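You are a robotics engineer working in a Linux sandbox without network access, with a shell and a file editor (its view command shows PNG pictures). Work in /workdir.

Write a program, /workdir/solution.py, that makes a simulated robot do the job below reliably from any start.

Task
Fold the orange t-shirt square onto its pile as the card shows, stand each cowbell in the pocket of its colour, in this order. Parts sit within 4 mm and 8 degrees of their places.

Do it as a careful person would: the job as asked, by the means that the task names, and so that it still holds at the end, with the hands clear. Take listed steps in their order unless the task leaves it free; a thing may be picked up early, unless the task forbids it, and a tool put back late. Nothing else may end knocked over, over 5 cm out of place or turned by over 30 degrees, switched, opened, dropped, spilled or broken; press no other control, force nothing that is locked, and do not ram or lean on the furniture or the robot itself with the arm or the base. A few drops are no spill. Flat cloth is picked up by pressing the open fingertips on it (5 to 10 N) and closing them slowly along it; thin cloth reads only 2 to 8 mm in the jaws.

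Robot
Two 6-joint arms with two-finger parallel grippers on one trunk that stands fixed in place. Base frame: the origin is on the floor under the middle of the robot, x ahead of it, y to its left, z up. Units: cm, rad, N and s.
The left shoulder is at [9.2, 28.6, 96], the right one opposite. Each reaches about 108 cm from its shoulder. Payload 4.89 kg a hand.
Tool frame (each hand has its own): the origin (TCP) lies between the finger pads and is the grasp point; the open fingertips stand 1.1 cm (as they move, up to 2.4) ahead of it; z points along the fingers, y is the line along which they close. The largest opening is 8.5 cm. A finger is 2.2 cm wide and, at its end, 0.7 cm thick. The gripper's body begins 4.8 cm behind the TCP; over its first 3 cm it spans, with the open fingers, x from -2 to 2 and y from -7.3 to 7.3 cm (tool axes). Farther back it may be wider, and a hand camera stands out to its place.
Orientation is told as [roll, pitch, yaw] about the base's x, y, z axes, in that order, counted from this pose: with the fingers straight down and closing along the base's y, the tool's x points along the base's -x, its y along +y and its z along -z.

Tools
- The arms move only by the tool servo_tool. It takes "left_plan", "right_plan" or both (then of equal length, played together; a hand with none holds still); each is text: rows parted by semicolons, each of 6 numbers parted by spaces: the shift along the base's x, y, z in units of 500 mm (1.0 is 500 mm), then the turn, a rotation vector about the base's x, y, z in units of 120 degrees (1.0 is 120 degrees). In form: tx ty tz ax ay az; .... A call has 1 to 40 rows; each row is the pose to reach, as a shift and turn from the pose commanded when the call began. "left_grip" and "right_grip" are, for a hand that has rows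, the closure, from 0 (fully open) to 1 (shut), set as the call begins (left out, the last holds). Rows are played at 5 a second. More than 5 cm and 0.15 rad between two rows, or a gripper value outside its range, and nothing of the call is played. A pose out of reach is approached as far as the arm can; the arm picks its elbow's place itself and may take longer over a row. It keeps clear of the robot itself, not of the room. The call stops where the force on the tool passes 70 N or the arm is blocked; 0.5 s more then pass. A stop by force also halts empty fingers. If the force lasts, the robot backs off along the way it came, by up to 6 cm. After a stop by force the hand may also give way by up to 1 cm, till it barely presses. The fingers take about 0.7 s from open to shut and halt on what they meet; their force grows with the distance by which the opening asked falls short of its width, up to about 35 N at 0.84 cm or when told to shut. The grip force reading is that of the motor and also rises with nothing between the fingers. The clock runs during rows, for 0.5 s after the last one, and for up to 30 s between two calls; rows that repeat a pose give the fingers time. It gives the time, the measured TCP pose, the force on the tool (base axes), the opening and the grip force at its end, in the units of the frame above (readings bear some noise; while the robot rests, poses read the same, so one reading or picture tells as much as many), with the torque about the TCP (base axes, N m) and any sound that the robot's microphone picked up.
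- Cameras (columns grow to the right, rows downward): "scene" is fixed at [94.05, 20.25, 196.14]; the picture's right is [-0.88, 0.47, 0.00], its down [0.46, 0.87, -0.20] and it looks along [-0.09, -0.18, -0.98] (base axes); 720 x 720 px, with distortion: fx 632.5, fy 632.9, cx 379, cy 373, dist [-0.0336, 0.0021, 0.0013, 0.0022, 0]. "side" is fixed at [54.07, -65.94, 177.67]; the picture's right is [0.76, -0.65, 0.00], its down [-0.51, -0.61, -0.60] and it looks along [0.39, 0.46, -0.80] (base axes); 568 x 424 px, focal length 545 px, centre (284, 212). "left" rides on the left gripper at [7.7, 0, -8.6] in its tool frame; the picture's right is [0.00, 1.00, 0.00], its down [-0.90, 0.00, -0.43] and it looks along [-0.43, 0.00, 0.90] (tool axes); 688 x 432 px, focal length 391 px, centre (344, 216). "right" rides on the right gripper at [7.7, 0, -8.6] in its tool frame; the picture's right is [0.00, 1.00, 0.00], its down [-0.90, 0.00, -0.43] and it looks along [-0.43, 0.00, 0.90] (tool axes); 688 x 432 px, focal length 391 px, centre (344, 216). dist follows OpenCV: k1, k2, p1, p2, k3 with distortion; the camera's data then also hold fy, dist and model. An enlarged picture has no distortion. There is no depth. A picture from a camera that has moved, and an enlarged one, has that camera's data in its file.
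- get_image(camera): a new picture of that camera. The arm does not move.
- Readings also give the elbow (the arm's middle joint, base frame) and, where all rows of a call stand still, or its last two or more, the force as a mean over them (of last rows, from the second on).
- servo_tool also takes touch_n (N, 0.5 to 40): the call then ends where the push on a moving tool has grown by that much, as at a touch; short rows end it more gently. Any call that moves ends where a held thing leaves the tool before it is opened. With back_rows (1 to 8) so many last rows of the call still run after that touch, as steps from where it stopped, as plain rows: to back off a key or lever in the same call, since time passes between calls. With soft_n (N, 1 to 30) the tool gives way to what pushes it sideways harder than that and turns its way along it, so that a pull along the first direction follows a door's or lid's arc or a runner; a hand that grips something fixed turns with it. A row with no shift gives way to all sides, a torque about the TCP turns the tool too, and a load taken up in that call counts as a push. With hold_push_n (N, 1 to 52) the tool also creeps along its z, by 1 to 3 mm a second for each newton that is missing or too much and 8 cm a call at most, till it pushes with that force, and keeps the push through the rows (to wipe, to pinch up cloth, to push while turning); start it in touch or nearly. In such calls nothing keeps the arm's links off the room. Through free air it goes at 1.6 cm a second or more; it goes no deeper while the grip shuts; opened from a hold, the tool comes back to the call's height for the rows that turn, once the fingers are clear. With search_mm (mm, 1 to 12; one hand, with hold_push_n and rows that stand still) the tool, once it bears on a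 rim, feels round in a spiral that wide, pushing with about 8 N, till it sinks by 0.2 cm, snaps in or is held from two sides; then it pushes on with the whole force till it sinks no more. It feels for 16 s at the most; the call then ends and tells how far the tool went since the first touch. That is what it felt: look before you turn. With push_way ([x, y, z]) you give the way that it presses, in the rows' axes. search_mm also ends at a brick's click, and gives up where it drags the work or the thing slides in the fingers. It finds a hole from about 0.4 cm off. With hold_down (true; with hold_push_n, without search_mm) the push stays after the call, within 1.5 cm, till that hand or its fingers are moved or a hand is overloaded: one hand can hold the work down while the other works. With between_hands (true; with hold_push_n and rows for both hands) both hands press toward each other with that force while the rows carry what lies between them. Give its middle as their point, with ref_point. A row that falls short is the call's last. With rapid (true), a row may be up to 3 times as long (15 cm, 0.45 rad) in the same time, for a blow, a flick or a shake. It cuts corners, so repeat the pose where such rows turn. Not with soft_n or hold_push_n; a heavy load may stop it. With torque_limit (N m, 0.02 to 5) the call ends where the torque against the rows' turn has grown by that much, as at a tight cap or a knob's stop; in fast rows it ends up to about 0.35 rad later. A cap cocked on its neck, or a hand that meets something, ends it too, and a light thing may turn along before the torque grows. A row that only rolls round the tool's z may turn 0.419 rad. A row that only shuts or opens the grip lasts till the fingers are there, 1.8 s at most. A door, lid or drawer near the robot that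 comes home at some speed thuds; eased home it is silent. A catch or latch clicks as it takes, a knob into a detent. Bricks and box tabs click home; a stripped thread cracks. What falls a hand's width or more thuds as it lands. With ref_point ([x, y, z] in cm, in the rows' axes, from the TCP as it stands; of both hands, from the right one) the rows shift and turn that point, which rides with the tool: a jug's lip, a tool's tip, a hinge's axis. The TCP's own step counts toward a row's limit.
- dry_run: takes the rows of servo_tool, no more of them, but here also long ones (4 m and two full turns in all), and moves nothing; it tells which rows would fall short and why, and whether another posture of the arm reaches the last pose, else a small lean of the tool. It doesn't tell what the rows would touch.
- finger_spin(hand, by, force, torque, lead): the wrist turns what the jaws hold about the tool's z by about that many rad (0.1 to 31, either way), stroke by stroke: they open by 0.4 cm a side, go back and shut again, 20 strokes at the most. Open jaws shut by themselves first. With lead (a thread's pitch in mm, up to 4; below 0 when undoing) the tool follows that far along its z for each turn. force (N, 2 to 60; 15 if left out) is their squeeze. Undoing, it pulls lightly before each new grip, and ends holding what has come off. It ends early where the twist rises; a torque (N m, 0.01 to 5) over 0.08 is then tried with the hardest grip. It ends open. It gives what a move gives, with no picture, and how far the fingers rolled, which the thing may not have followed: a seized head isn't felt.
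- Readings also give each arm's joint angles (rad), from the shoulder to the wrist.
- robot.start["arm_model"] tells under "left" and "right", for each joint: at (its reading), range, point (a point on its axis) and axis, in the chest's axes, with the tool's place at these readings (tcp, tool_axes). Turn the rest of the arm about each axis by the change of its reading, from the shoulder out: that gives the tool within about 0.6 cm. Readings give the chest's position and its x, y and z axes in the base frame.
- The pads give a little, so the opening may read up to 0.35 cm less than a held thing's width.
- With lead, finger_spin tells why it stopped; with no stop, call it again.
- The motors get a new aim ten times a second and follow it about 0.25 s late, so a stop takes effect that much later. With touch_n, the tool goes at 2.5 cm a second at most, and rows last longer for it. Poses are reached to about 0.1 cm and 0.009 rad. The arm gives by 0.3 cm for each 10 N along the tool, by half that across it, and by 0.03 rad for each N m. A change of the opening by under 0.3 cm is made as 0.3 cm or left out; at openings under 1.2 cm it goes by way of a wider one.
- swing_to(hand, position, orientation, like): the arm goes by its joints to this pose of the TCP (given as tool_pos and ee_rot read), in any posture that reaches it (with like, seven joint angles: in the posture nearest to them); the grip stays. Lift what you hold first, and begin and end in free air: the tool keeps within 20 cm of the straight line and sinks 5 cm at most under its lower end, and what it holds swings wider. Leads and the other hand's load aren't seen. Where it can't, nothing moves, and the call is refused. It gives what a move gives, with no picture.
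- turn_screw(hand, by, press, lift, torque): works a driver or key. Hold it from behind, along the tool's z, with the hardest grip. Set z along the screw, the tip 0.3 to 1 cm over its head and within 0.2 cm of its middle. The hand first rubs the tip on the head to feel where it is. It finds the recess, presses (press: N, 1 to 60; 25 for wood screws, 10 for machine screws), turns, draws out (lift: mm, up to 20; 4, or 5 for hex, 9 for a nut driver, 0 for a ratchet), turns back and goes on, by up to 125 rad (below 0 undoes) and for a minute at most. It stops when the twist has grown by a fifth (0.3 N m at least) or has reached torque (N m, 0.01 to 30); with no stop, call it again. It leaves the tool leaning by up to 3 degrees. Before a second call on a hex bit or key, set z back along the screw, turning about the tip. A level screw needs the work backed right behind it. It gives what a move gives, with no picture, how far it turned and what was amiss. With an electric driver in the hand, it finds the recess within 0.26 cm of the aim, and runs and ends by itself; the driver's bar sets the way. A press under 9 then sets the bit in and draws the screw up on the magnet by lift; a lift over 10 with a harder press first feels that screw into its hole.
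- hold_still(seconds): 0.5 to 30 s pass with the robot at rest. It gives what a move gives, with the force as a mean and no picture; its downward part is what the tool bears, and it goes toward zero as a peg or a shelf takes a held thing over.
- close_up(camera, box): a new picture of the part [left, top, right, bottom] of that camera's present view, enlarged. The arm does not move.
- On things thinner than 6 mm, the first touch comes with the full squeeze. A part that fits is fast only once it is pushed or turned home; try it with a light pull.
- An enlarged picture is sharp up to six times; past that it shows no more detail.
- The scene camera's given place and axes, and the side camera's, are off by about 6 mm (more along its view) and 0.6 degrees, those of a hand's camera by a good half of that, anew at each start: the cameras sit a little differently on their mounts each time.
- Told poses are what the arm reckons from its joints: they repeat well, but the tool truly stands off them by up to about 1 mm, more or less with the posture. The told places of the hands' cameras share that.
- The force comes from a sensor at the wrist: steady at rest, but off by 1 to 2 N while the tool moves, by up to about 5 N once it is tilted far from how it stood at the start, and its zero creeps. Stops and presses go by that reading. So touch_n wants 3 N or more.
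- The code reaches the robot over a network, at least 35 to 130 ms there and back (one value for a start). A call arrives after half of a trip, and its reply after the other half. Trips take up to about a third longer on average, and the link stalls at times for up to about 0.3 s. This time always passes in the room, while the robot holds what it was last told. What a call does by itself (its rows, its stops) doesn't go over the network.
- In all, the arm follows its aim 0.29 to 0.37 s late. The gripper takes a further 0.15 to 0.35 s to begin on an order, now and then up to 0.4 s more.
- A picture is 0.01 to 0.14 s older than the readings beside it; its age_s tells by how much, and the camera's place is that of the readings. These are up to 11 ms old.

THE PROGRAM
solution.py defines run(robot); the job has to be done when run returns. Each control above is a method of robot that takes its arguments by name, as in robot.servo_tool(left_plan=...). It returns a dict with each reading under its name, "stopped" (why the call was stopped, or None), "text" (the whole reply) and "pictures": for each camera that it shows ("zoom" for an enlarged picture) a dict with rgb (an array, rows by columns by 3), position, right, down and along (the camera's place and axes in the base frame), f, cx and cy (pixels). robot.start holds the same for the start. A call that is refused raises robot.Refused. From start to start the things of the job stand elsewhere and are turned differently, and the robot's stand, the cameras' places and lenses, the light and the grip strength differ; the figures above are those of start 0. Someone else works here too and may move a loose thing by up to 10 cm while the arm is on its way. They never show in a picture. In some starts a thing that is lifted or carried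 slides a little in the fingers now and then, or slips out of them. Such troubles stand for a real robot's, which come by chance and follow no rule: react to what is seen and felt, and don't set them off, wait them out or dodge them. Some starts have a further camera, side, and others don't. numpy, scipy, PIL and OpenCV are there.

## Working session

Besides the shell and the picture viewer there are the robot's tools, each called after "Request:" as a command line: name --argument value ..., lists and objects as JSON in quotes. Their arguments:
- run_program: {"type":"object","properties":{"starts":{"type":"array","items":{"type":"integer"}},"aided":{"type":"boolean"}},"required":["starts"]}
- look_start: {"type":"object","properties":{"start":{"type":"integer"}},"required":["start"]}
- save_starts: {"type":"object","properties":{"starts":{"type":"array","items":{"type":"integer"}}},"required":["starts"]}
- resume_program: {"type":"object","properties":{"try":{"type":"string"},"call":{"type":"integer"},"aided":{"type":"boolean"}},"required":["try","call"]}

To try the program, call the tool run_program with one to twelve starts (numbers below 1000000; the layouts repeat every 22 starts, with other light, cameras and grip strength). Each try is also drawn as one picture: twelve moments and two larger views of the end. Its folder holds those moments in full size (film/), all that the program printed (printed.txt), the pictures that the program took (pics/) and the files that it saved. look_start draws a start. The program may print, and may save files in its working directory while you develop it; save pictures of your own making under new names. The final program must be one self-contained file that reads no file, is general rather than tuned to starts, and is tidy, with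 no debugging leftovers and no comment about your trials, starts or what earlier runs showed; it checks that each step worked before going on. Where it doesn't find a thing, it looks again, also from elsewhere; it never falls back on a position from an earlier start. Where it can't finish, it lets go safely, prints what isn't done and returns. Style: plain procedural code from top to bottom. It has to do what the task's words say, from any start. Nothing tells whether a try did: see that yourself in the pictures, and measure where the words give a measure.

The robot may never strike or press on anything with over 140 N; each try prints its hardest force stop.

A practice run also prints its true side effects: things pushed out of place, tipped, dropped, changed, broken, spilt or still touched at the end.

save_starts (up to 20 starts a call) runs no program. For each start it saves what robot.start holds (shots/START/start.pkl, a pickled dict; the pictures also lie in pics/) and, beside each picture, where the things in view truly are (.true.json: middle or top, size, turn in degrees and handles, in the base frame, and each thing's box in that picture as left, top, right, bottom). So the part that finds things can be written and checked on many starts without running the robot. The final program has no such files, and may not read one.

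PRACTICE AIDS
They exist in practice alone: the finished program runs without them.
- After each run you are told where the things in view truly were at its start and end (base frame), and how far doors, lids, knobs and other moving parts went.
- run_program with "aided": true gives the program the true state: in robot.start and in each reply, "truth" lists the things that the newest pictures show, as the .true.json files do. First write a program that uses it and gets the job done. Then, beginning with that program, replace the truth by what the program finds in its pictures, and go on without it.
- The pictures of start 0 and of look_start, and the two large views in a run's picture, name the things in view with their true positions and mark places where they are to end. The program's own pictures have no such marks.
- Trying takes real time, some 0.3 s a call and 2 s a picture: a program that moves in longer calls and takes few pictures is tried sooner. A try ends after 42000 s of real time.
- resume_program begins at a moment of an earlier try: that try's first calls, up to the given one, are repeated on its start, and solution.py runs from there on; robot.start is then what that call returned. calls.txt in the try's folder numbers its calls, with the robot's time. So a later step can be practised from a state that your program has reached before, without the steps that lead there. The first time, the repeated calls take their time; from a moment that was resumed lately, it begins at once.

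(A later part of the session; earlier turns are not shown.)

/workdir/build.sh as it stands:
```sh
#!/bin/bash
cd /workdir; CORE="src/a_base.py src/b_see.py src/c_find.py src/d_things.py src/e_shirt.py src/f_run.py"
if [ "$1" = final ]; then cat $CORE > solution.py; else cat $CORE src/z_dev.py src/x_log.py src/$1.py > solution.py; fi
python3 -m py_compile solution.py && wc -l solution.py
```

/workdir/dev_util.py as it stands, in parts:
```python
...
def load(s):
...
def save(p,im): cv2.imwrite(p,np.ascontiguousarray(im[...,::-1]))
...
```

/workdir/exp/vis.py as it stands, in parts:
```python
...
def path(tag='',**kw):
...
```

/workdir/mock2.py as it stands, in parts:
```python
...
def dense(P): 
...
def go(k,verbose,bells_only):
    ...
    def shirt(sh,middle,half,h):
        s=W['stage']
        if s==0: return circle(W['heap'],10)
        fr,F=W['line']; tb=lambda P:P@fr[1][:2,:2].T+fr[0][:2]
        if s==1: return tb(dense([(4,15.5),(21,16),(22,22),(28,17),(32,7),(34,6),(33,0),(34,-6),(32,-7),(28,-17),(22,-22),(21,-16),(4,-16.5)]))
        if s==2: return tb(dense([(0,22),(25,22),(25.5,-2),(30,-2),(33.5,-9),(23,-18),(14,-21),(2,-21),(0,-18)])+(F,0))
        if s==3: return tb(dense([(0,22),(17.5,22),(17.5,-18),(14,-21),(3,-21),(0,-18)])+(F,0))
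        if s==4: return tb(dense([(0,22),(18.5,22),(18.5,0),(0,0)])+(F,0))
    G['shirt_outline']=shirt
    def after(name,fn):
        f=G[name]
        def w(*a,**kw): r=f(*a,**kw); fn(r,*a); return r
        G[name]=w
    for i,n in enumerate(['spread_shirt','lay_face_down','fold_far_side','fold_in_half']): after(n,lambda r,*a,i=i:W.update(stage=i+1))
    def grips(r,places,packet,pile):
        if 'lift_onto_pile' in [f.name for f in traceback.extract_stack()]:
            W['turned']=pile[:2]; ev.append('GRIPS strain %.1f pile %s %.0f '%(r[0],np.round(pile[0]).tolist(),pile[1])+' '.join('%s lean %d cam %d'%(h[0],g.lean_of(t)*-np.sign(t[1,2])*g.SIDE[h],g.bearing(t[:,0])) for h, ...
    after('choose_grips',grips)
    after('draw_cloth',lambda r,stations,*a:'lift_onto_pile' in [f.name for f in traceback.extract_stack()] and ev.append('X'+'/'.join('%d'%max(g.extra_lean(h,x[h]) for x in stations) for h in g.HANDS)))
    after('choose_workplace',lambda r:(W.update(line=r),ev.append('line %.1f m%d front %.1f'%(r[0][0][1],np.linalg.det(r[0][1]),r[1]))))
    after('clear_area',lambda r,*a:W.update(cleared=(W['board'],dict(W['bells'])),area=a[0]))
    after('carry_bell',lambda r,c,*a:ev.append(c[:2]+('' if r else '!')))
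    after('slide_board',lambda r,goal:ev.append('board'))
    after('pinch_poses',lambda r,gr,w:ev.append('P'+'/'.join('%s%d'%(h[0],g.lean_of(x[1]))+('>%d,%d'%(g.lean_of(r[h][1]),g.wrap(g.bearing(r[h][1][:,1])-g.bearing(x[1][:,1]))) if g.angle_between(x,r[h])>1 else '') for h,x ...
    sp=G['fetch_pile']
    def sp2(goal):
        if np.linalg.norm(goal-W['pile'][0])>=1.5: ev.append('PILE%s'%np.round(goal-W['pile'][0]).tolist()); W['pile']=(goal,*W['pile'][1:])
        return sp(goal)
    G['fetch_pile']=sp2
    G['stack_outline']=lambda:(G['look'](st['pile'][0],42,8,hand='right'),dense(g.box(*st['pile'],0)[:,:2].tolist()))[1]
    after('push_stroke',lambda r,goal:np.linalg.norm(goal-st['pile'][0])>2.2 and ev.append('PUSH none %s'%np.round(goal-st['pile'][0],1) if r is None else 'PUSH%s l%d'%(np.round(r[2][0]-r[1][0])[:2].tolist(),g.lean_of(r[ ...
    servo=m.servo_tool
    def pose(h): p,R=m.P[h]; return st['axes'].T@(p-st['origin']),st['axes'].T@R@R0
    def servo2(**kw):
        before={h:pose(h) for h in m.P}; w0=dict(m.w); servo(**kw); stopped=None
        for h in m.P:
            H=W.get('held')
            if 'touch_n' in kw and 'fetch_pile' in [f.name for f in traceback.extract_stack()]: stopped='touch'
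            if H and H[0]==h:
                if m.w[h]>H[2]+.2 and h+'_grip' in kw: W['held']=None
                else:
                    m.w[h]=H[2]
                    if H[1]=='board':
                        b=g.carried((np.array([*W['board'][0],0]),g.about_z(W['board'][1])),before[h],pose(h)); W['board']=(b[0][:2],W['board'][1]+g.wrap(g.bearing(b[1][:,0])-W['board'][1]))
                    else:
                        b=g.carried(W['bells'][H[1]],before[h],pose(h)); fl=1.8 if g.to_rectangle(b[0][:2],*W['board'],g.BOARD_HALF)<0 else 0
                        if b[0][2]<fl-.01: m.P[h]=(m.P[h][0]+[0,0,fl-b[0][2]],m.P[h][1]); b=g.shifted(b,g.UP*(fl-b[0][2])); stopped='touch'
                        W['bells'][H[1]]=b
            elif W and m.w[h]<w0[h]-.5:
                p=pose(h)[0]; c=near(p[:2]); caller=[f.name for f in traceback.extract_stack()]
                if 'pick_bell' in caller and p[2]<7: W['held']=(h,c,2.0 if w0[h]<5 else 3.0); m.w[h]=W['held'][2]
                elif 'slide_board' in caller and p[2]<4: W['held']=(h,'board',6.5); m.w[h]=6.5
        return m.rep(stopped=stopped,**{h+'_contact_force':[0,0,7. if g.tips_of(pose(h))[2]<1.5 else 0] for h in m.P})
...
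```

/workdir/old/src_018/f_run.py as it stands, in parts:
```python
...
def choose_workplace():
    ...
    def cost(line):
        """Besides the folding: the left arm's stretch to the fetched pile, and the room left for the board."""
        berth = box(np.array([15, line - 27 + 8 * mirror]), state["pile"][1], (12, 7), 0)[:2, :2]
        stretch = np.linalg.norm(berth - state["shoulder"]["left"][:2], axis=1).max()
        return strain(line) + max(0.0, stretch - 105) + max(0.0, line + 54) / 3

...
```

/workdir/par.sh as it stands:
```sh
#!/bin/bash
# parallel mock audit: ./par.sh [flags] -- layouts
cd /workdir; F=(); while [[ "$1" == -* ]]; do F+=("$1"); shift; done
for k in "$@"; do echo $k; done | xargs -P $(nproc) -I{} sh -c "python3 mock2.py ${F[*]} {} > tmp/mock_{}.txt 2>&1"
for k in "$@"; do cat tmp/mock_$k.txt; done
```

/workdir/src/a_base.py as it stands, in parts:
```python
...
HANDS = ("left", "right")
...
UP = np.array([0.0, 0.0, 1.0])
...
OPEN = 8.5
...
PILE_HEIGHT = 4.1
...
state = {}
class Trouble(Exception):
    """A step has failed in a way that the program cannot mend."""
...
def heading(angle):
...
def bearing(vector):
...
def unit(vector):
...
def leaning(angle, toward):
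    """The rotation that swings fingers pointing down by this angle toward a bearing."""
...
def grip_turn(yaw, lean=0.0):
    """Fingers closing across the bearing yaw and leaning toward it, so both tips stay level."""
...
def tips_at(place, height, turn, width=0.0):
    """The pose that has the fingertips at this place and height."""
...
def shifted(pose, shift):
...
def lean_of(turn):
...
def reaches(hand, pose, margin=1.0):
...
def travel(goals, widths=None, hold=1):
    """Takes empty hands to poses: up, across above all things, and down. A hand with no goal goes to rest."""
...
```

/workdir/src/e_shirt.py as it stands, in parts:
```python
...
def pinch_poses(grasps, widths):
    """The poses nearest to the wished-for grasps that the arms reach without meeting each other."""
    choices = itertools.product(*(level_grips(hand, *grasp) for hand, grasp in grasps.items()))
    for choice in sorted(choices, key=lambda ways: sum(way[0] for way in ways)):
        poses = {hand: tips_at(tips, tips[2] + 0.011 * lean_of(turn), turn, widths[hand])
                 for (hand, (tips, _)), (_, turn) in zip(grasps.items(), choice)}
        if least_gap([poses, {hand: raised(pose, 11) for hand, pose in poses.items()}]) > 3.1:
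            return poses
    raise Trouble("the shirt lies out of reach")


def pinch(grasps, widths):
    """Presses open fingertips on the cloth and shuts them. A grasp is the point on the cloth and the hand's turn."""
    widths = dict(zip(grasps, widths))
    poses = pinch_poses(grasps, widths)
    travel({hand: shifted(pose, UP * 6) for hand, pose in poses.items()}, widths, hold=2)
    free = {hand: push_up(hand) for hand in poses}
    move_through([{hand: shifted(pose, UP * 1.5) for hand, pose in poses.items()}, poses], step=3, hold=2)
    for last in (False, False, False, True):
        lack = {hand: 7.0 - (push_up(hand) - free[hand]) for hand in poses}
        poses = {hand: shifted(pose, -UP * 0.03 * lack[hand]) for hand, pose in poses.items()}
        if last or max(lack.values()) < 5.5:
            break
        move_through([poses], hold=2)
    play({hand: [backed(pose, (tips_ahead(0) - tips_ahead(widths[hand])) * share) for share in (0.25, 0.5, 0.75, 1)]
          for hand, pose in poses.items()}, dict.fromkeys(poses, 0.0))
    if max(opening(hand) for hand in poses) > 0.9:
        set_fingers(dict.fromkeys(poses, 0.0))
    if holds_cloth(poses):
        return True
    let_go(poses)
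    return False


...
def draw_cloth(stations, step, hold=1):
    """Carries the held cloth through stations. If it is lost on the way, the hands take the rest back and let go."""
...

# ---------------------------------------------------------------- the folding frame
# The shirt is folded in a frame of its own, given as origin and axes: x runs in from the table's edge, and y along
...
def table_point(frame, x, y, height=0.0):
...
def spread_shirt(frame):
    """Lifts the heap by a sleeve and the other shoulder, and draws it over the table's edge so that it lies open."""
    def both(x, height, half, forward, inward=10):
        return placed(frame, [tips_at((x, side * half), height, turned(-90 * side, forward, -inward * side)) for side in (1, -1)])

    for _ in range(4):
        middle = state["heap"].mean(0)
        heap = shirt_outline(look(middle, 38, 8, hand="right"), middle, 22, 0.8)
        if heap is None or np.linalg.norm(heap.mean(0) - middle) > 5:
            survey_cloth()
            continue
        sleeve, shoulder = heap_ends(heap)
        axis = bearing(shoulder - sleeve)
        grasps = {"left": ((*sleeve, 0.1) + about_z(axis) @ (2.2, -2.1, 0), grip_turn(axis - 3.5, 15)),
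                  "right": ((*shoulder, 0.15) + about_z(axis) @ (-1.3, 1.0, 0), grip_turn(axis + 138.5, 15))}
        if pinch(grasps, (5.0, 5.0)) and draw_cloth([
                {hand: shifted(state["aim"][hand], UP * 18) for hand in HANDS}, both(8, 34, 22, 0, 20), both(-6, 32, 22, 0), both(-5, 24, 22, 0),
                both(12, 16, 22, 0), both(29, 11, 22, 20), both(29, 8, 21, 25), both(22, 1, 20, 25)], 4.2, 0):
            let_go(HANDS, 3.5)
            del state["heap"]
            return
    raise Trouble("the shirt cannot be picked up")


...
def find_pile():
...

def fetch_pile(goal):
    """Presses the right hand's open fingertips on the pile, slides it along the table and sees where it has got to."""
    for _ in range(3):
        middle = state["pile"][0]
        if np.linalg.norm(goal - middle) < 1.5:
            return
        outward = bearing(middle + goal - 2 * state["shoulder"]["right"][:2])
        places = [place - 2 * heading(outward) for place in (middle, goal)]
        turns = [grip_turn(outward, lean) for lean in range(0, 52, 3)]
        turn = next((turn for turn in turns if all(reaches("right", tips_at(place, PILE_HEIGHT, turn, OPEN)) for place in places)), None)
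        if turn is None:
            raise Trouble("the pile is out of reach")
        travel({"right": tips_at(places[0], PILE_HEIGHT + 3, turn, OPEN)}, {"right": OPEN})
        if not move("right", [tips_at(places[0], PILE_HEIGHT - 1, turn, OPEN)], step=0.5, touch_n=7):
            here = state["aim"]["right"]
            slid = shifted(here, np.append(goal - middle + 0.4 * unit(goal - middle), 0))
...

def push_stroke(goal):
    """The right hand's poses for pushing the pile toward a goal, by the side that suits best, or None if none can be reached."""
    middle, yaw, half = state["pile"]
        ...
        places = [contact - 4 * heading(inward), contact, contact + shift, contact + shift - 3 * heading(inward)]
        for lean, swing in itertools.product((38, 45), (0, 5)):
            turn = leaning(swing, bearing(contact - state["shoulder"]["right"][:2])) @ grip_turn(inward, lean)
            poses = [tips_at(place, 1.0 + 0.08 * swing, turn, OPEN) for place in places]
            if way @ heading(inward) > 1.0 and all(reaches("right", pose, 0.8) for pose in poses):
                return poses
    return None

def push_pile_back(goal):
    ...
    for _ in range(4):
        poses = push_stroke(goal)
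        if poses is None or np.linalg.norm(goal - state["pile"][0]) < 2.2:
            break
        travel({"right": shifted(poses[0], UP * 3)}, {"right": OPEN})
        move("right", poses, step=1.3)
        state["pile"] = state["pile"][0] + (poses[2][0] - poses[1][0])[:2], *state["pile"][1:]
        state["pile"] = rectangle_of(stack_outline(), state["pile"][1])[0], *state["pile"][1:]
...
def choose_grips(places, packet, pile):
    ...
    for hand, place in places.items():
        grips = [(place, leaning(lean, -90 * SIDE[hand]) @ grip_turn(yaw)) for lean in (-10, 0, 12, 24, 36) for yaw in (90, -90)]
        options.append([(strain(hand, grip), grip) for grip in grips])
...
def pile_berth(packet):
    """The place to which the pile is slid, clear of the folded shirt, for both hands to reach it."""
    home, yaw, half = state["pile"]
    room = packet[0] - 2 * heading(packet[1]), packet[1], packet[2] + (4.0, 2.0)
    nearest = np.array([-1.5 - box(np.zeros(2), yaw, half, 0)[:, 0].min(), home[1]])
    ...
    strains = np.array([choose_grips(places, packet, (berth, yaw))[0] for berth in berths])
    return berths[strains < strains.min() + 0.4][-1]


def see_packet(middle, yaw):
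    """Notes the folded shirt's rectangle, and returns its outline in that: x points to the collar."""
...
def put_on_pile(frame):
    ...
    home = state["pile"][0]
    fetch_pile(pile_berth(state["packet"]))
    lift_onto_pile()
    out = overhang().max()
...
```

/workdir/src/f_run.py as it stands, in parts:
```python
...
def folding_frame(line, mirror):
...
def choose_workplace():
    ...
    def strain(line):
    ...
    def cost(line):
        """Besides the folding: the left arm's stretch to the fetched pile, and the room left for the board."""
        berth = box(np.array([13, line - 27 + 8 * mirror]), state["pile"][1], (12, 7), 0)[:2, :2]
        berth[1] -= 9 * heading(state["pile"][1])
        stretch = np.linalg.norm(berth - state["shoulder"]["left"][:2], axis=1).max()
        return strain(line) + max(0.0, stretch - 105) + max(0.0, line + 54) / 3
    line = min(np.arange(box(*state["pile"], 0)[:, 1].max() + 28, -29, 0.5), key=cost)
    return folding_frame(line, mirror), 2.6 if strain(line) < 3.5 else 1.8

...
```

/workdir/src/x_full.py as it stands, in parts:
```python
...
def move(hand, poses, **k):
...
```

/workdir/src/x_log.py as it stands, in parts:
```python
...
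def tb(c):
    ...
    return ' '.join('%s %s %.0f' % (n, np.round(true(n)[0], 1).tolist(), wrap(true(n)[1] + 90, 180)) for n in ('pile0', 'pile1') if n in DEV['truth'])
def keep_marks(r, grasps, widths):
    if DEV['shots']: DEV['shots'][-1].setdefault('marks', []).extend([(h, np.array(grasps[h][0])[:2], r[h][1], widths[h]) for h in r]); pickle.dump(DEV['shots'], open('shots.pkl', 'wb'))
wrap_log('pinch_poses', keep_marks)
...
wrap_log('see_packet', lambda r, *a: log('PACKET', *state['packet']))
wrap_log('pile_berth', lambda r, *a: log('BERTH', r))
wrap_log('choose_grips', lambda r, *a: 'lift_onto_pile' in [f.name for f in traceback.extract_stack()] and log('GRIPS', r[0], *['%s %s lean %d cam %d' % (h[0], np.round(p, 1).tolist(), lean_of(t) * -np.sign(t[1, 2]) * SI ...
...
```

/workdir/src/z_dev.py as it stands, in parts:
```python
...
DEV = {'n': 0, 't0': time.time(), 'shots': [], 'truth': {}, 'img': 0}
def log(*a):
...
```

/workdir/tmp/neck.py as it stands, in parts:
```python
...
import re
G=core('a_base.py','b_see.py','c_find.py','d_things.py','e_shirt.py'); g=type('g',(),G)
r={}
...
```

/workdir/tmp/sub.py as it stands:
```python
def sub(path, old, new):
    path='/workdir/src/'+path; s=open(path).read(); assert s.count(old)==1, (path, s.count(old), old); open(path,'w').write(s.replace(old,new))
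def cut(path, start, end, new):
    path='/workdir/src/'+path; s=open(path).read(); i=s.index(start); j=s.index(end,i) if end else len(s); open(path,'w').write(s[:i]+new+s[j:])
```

```bash
cd /workdir && PYTHONPATH=tmp python3 - <<'E'
from sub import *
sub('f_run.py','''        berth[1] -= 9 * heading(state["pile"][1])
''','')
sub('f_run.py','np.array([13, line','np.array([15, line')
sub('e_shirt.py','for lean in (-10, 0, 12, 24, 36) for yaw','for lean in (-10, 0, 12, 24, 36, 46) for yaw')
sub('e_shirt.py','packet[2] + (4.0, 2.0)','packet[2] + (3.2, 2.0)')
E
./par.sh 3 4 9 13 17 19 2>&1 | sed 's/ front.*r38\/l10>7,0//; s/ front.*Pl38\/r10>7,0//; s/GRIPS//' | cut -c1-230
```

```text
== 3 sim 452 s, 364 calls, cpu 12: line -34.1 m-1 PILE[-5.0, 30.0]  strain 1.6 pile [10.0, -68.0] -7 l lean 36 cam -90 r lean 0 cam -90 Pl37/r9 X2/0 X0/0 PUSH[5.0, -30.0] l37 board go si re gr bl 
== 4 sim 380 s, 322 calls, cpu 9: line -53.0 m1 PILE[-11.0, 33.0]  strain 1.4 pile [10.0, -68.0] -2 l lean 45 cam 90 r lean -9 cam 90 Pl46/r14 X0/0 X0/0 PUSH[11.0, -33.0] l37 board go si re gr bl 
      159 move_through:261<pinch:1325<lift_onto_pile:1711<put_on_pile:1744 ['left low 0.4']
      161 pinch:1332<lift_onto_pile:1711<put_on_pile:1744<fold_shirt:1790 ['left low 0.5']
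== 9 sim 421 s, 366 calls, cpu 9: line -53.9 m1 PILE[-8.0, 28.0]  strain 1.8 pile [10.0, -72.0] 0 l lean 45 cam 90 r lean -9 cam 90 Pl46/r14 X0/0 X0/0 PUSH[8.0, -28.0] l37 board go si re gr bl 
      203 move_through:261<pinch:1325<lift_onto_pile:1711<put_on_pile:1744 ['left low 0.4']
      205 pinch:1332<lift_onto_pile:1711<put_on_pile:1744<fold_shirt:1790 ['left low 0.5']
== 13 sim 469 s, 396 calls, cpu 12: line -41.2 m-1 PILE[-10.0, 12.0]  strain 7.1 pile [12.0, -77.0] 20 l lean 45 cam 90 r lean 0 cam 90 Pl46/r9 X0/0 X20/0 PUSH[10.0, -12.0] l37 board go si re gr bl 
      136 move_through:261<draw_cloth:1355<w:40<spread_shirt:1464 ['left trunk 32']
      213 move_through:261<pinch:1325<lift_onto_pile:1711<put_on_pile:1744 ['left low 0.4']
      215 pinch:1332<lift_onto_pile:1711<put_on_pile:1744<fold_shirt:1790 ['left low 0.5']
== 17 sim 502 s, 409 calls, cpu 15: line -33.9 m-1 PILE[-11.0, 28.0]  strain 0.8 pile [9.0, -66.0] 0 l lean 23 cam 90 r lean 0 cam -90 Pl25/r9 X0/0 X0/0 PUSH[11.0, -28.0] l37 board go si re gr bl 
== 19 sim 410 s, 346 calls, cpu 10: line -43.8 m1 PILE[-4.0, 24.0]  strain 1.4 pile [14.0, -70.0] 29 l lean 45 cam 90 r lean -9 cam 90 Pl46/r14 X0/0 X0/0 PUSH[4.0, -24.0] l37 board go si re gr bl 
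      165 move_through:261<pinch:1325<lift_onto_pile:1711<put_on_pile:1744 ['left low 0.4']
      167 pinch:1332<lift_onto_pile:1711<put_on_pile:1744<fold_shirt:1790 ['left low 0.5']
```

```bash
cd /workdir && PYTHONPATH=tmp python3 - <<'E'
from sub import *
sub('e_shirt.py','for lean in (-10, 0, 12, 24, 36, 46) for yaw','for lean in (-10, 0, 12, 24, 36) for yaw')
E
python3 mock2.py 13 14 16 3 | cut -c1-100; python3 - <<'E'
import sys; sys.path.insert(0,'/workdir')
from dev_util import *
import cv2
ims=[cv2.resize(load(k)[0]['pictures']['scene']['rgb'],(600,600)) for k in (14,16)]
a=cv2.imread('/workdir/tmp/a.jpg')[...,::-1]
a=cv2.resize(a[:,:1600],(1200,180))
save('/workdir/tmp/b.jpg',np.vstack([np.hstack(ims),a]))
E
```

```text
== 13 sim 468 s, 394 calls, cpu 12: line -41.2 m-1 front 2.6 gr bl re go board Pl15/r15>10,0 Pr32/l1
      136 move_through:261<draw_cloth:1355<w:40<spread_shirt:1464 ['left trunk 32']
== 14 sim 163 s, 153 calls, cpu 6: line -47.0 m-1 front 1.8 si gr bl re go board PRINT Stopped, beca
== 16 sim 175 s, 159 calls, cpu 6: line -29.4 m-1 front 1.8 si gr bl re go board PRINT Stopped, beca
== 3 sim 469 s, 385 calls, cpu 10: line -34.1 m-1 front 2.6 si bl re go board Pl15/r15>27,-30 Pr32/l
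```

View /workdir/tmp/b.jpg

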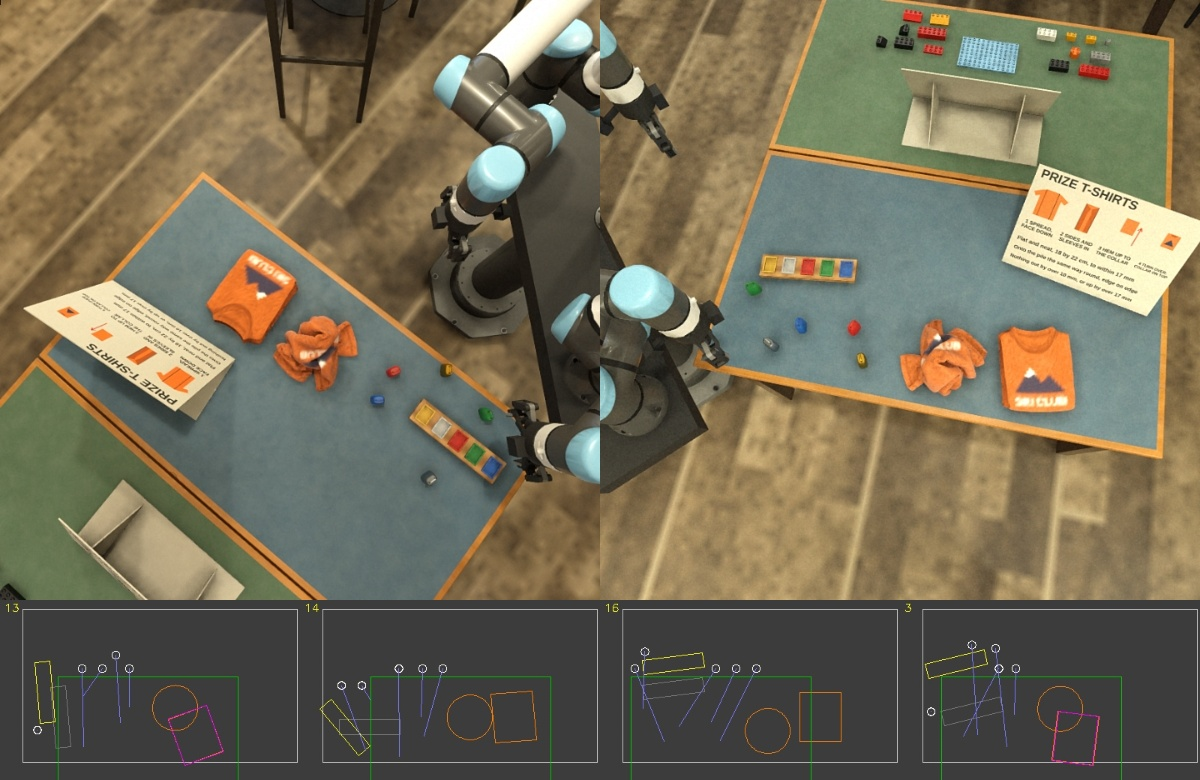

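```bash
cd /workdir && PYTHONPATH=tmp python3 - <<'E'
from sub import *
f='e_shirt.py'
sub(f,'''    """The poses nearest to the wished-for grasps that the arms reach without meeting each other."""''','''    """The poses nearest to the wished-for grasps that the arms reach without meeting each other, or None."""''')
sub(f,'''            return poses
    raise Trouble("the shirt lies out of reach")
''','''            return poses
    return None
''')
sub(f,'''    poses = pinch_poses(grasps, widths)
    travel(''','''    poses = pinch_poses(grasps, widths)
    if poses is None:
        raise Trouble("the shirt lies out of reach")
    travel(''')
sub(f,'''# ---------------------------------------------------------------- the folding frame''','''def press_and_slide(place, shift, height, force):
    """Presses one hand's open fingertips on cloth of about this height and slides it along the table."""
    for lean, hand in itertools.product(range(0, 52, 3), HANDS[::-1]):
        outward = bearing(place + shift / 2 - state["shoulder"][hand][:2])
        start, turn = place - 2 * heading(outward), grip_turn(outward, lean)
        if all(reaches(hand, tips_at(end, height, turn, OPEN)) for end in (start, start + shift)):
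            break
    else:
        raise Trouble("the cloth lies out of reach")
    travel({hand: tips_at(start, height + 3, turn, OPEN)}, {hand: OPEN})
    if not move(hand, [tips_at(start, 0, turn, OPEN)], step=0.5, touch_n=6):
        here = state["aim"][hand]
        slid = shifted(here, np.append(shift + 0.4 * unit(shift), 0))
        move(hand, [here] * 6 + [slid], step=1.8, hold=1, hold_push_n=force, push_way=[0, 0, -1])
    move(hand, [shifted(state["aim"][hand], UP * 8)], step=2)


# ---------------------------------------------------------------- the folding frame''')
cut(f,'def fetch_pile','def push_stroke','''def fetch_pile(goal):
    for _ in range(3):
        if np.linalg.norm(goal - state["pile"][0]) < 1.5:
            return
        press_and_slide(state["pile"][0], goal - state["pile"][0], PILE_HEIGHT, 18)
        state["pile"] = goal, *state["pile"][1:]
        find_pile()
    if np.linalg.norm(goal - state["pile"][0]) > 4.0:
        raise Trouble("the pile does not slide to where it should")


''')
sub(f,'''"""The right hand's poses for pushing the pile toward a goal, by the side that suits best, or None if none can be reached."""''','''"""A hand and its poses for pushing the pile toward a goal, by the side that suits best, or None if none can be reached."""''')
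sub(f,'''        for lean, swing in itertools.product((38, 45), (0, 5)):
            turn = leaning(swing, bearing(contact - state["shoulder"]["right"][:2])) @ grip_turn(inward, lean)
''','''        for swing, lean, hand in itertools.product((0, 5), (38, 45), HANDS[::-1]):
            turn = leaning(swing, bearing(contact - state["shoulder"][hand][:2])) @ grip_turn(inward, lean)
''')
sub(f,'''all(reaches("right", pose, 0.8) for pose in poses):
                return poses
''','''all(reaches(hand, pose, 0.8) for pose in poses):
                return hand, poses
''')
sub(f,'''        poses = push_stroke(goal)
        if poses is None or np.linalg.norm(goal - state["pile"][0]) < 2.2:
            break
        travel({"right": shifted(poses[0], UP * 3)}, {"right": OPEN})
        move("right", poses, step=1.3)
''','''        stroke = push_stroke(goal)
        if stroke is None or np.linalg.norm(goal - state["pile"][0]) < 2.2:
            break
        hand, poses = stroke
        travel({hand: shifted(poses[0], UP * 3)}, {hand: OPEN})
        move(hand, poses, step=1.3)
''')
sub(f,'''    """The place to which the pile is slid, clear of the folded shirt, for both hands to reach it."""''','''    """The place to which the pile is slid, clear of the folded shirt, for both hands to reach it; and the strain on them there."""''')
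sub(f,"    return berths[strains < strains.min() + 0.4][-1]\n","    return berths[strains < strains.min() + 0.4][-1], strains.min()\n")
sub(f,'''    fetch_pile(pile_berth(state["packet"]))
''','''    berth, strain = pile_berth(state["packet"])
    if strain > 5 and np.linalg.det(frame[1]) < 0:
        middle, yaw, half = state["packet"]
        place = table_point(frame, 13, -5)[:2]
        press_and_slide(middle - (half[0] - 6) * heading(yaw), place - middle, 3.0, 8)
        see_packet(place, yaw)
        berth = pile_berth(state["packet"])[0]
    fetch_pile(berth)
''')
sub(f,'''        if pinch(grasps, (5.0, 5.0)) and draw_cloth([''','''        if pinch_poses(grasps, dict.fromkeys(HANDS, 5.0)) is None:
            shift = table_point(frame, 12, -4)[:2] - heap.mean(0)
            press_and_slide(heap.mean(0), shift, 5.0, 8)
            state["heap"] = heap + shift
        elif pinch(grasps, (5.0, 5.0)) and draw_cloth([''')
sub(f,'''    for _ in range(4):
        middle = state["heap"].mean(0)''','''    for _ in range(5):
        middle = state["heap"].mean(0)''')
sub('f_run.py',"2.6 if strain(line) < 3.5 else 1.8","np.interp(strain(line), (3.0, 4.0, 14.0, 24.0), (2.6, 1.8, 1.8, -1.5))")
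sub('f_run.py',"    return folding_frame(line, mirror), np","    state['strain'] = strain(line)\n    return folding_frame(line, mirror), np")
sub('x_log.py',"def keep_marks(r, grasps, widths):\n    if DEV['shots']:","def keep_marks(r, grasps, widths):\n    if r and DEV['shots']:")
sub('x_log.py',"log('BERTH', r)","log('BERTH', *r)")
s=open('/workdir/mock2.py').read()
s=s.replace("'fetch_pile' in","'press_and_slide' in")
s=s.replace("'PUSH%s l%d'%(np.round(r[2][0]-r[1][0])[:2].tolist(),g.lean_of(r[0][1]))","'PUSH%s %s%d'%(np.round(r[1][2][0]-r[1][1][0])[:2].tolist(),r[0][0],g.lean_of(r[1][0][1]))")
s=s.replace("after('pinch_poses',lambda r,gr,w:ev.append(","after('pinch_poses',lambda r,gr,w:'pinch' in [f.name for f in traceback.extract_stack()] and ev.append('P none' if r is None else ")
s=s.replace("front %.1f'%(r[0][0][1],np.linalg.det(r[0][1]),r[1])","front %.1f s%.1f'%(r[0][0][1],np.linalg.det(r[0][1]),r[1],st.get('strain',0))")
s=s.replace("    servo=m.servo_tool\n","""    def slid(r,place,shift,h,f):
        if h==5: W['heap']=W['heap']+shift; ev.append('HEAP%s'%np.round(shift))
        if h==3: W['pshift']=shift; ev.append('PACKET%s'%np.round(shift))
    after('press_and_slide',slid)
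    servo=m.servo_tool
""")
s=s.replace("if s==4: return tb(dense([(0,22),(18.5,22),(18.5,0),(0,0)])+(F,0))","if s==4: return tb(dense([(0,22),(18.5,22),(18.5,0),(0,0)])+(F,0))+W.get('pshift',0)")
s=s.replace("after('draw_cloth',lambda r,stations,*a:'lift_onto_pile' in [f.name for f in traceback.extract_stack()] and ev","after('draw_cloth',lambda r,stations,*a:ev")
open('/workdir/mock2.py','w').write(s)
E
./par.sh -v 3 4 9 13 14 17 19 0 2>&1 | cut -c1-420
```

```text
== 3 sim 455 s, 366 calls, cpu 10: line -34.1 m-1 front 2.6 s2.1 bl si re go board Pl15/r15>27,-30 X0/4 Pr32/l12 X0/10 X0/0 X0/0 Pr0/l0 X0/0 Pr38/l10>7,0 X16/0 PILE[-5.0, 30.0] GRIPS strain 1.6 pile [10.0, -68.0] -7 l lean 36 cam -90 r lean 0 cam -90 Pl37/r9 X2/0 X0/0 PUSH[5.0, -30.0] r37 board go si re gr bl 
== 4 sim 380 s, 324 calls, cpu 8: line -53.0 m1 front 1.8 s9.3 bl gr board Pl15/r15 X0/0 Pl32>39,0/r12>29,0 X20/16 X0/0 X10/0 Pl0>23,0/r0>29,-30 X0/0 Pl38/r10>7,0 X0/2 PILE[-11.0, 33.0] GRIPS strain 4.2 pile [10.0, -68.0] -2 l lean 36 cam 90 r lean -9 cam 90 Pl37/r14 X0/0 X0/0 PUSH[11.0, -33.0] r37 board go si re gr bl 
== 9 sim 420 s, 368 calls, cpu 10: line -53.9 m1 front 1.8 s6.8 bl re go gr board Pl15/r15 X0/0 Pl32/r12>24,0 X18/12 X0/0 X10/0 Pl0>12,0/r0>23,-30 X0/0 Pl38/r10>7,0 X0/0 PILE[-9.0, 32.0] GRIPS strain 3.2 pile [9.0, -68.0] 0 l lean 36 cam 90 r lean 0 cam 90 Pl37/r9 X0/4 X0/0 PUSH[9.0, -32.0] r37 board go si re gr bl 
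== 13 sim 487 s, 402 calls, cpu 11: line -41.2 m-1 front 2.6 s2.1 go gr re bl board Pl15/r15>10,0 X0/6 Pr32/l12 X0/2 X0/0 X0/0 Pr0/l0 X0/0 Pr38/l10>7,0 X36/0 PACKET[ 1. 16.] PILE[-8.0, 21.0] GRIPS strain 99.9 pile [14.0, -68.0] 20 l lean 36 cam 90 r lean 0 cam -90 Pl37/r9 X0/0 X0/0 PUSH[8.0, -21.0] r37 board go si re gr bl 
      139 move_through:261<draw_cloth:1357<w:40<spread_shirt:1487 ['left trunk 32']
      241 move_through:261<let_go:1351<lift_onto_pile:1725<put_on_pile:1762 ['right q6 3.02']
      243 move_through:261<travel:317<look:489<<lambda>:58 ['right q6 3.02']
== 14 sim 493 s, 428 calls, cpu 12: line -47.0 m-1 front 1.8 s9.0 gr go si bl re board HEAP[-8. 15.] Pl15/r15>32,-29 X0/26 Pr32/l12 X0/38 X0/4 X0/28 Pr0>48,-59/l0 X0/0 Pr38/l10>7,0 X0/0 PILE[-10.0, 4.0] GRIPS strain 3.5 pile [10.0, -80.0] 5 l lean 23 cam 90 r lean 0 cam -90 Pl25/r9 X0/8 X0/6 PUSH[10.0, -4.0] r37 board go si re gr bl 
      183 move_through:261<draw_cloth:1357<w:40<lay_face_down:1523 ['right spare -5.7']
      185 move_through:261<draw_cloth:1357<w:40<lay_face_down:1528 ['right spare -5.7']
      198 move_through:261<pinch:1327<fold_far_side:1545<w:40 ['right low -0.1']
      200 pinch:1334<fold_far_side:1545<w:40<fold_shirt:1807 ['right low -0.1']
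      211 move_through:261<travel:317<pinch:1325<fold_in_half:1574 ['clear -1.7']
      213 move_through:261<pinch:1327<fold_in_half:1574<w:40 ['clear -1.9']
      215 pinch:1334<fold_in_half:1574<w:40<fold_shirt:1808 ['clear -1.7']
      217 move_through:261<draw_cloth:1357<w:40<fold_over:1378 ['clear -0.9']
== 17 sim 486 s, 388 calls, cpu 12: line -33.9 m-1 front 2.5 s3.2 gr go bl si re board Pl15>27,0/r15>17,0 X0/4 Pr32/l12 X0/14 X0/0 X0/0 Pr0>12,0/l0 X0/0 Pr38/l10>7,0 X16/0 PILE[-11.0, 28.0] GRIPS strain 0.8 pile [9.0, -66.0] 0 l lean 23 cam 90 r lean 0 cam -90 Pl25/r9 X0/0 X0/0 PUSH[11.0, -28.0] r37 board go si re gr bl 
      209 move_through:261<press_and_slide:1394<w:40<fetch_pile:1603 ['right low -2.4']
      211 move_through:261<press_and_slide:1397<w:40<fetch_pile:1603 ['right low -2.4']
      213 move_through:261<press_and_slide:1398<w:40<fetch_pile:1603 ['right low -0.4']
== 19 sim 405 s, 342 calls, cpu 10: line -43.8 m1 front 1.8 s7.0 bl re board Pl15/r15 X0/0 Pl32/r12>24,0 X20/12 X0/0 X10/0 Pl0>17,0/r0>23,-30 X0/0 Pl38/r10>7,0 X0/0 PILE[-5.0, 28.0] GRIPS strain 3.1 pile [13.0, -66.0] 29 l lean 36 cam 90 r lean 0 cam 90 Pl37/r9 X0/4 X0/0 PUSH[5.0, -28.0] r37 board go si re gr bl 
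== 0 sim 374 s, 324 calls, cpu 11: line -59.5 m1 front 2.6 s2.5 go re board Pl15/r15 X0/0 Pl32/r12 X12/4 X0/0 X2/0 Pl0/r0>9,0 X0/0 Pl38/r10>7,0 X0/4 PILE[-6.0, 17.0] GRIPS strain 0.9 pile [13.0, -82.0] 14 l lean 36 cam 90 r lean 0 cam 90 Pl37/r9 X0/0 X0/0 PUSH[6.0, -17.0] r38 board go si re gr bl 
```

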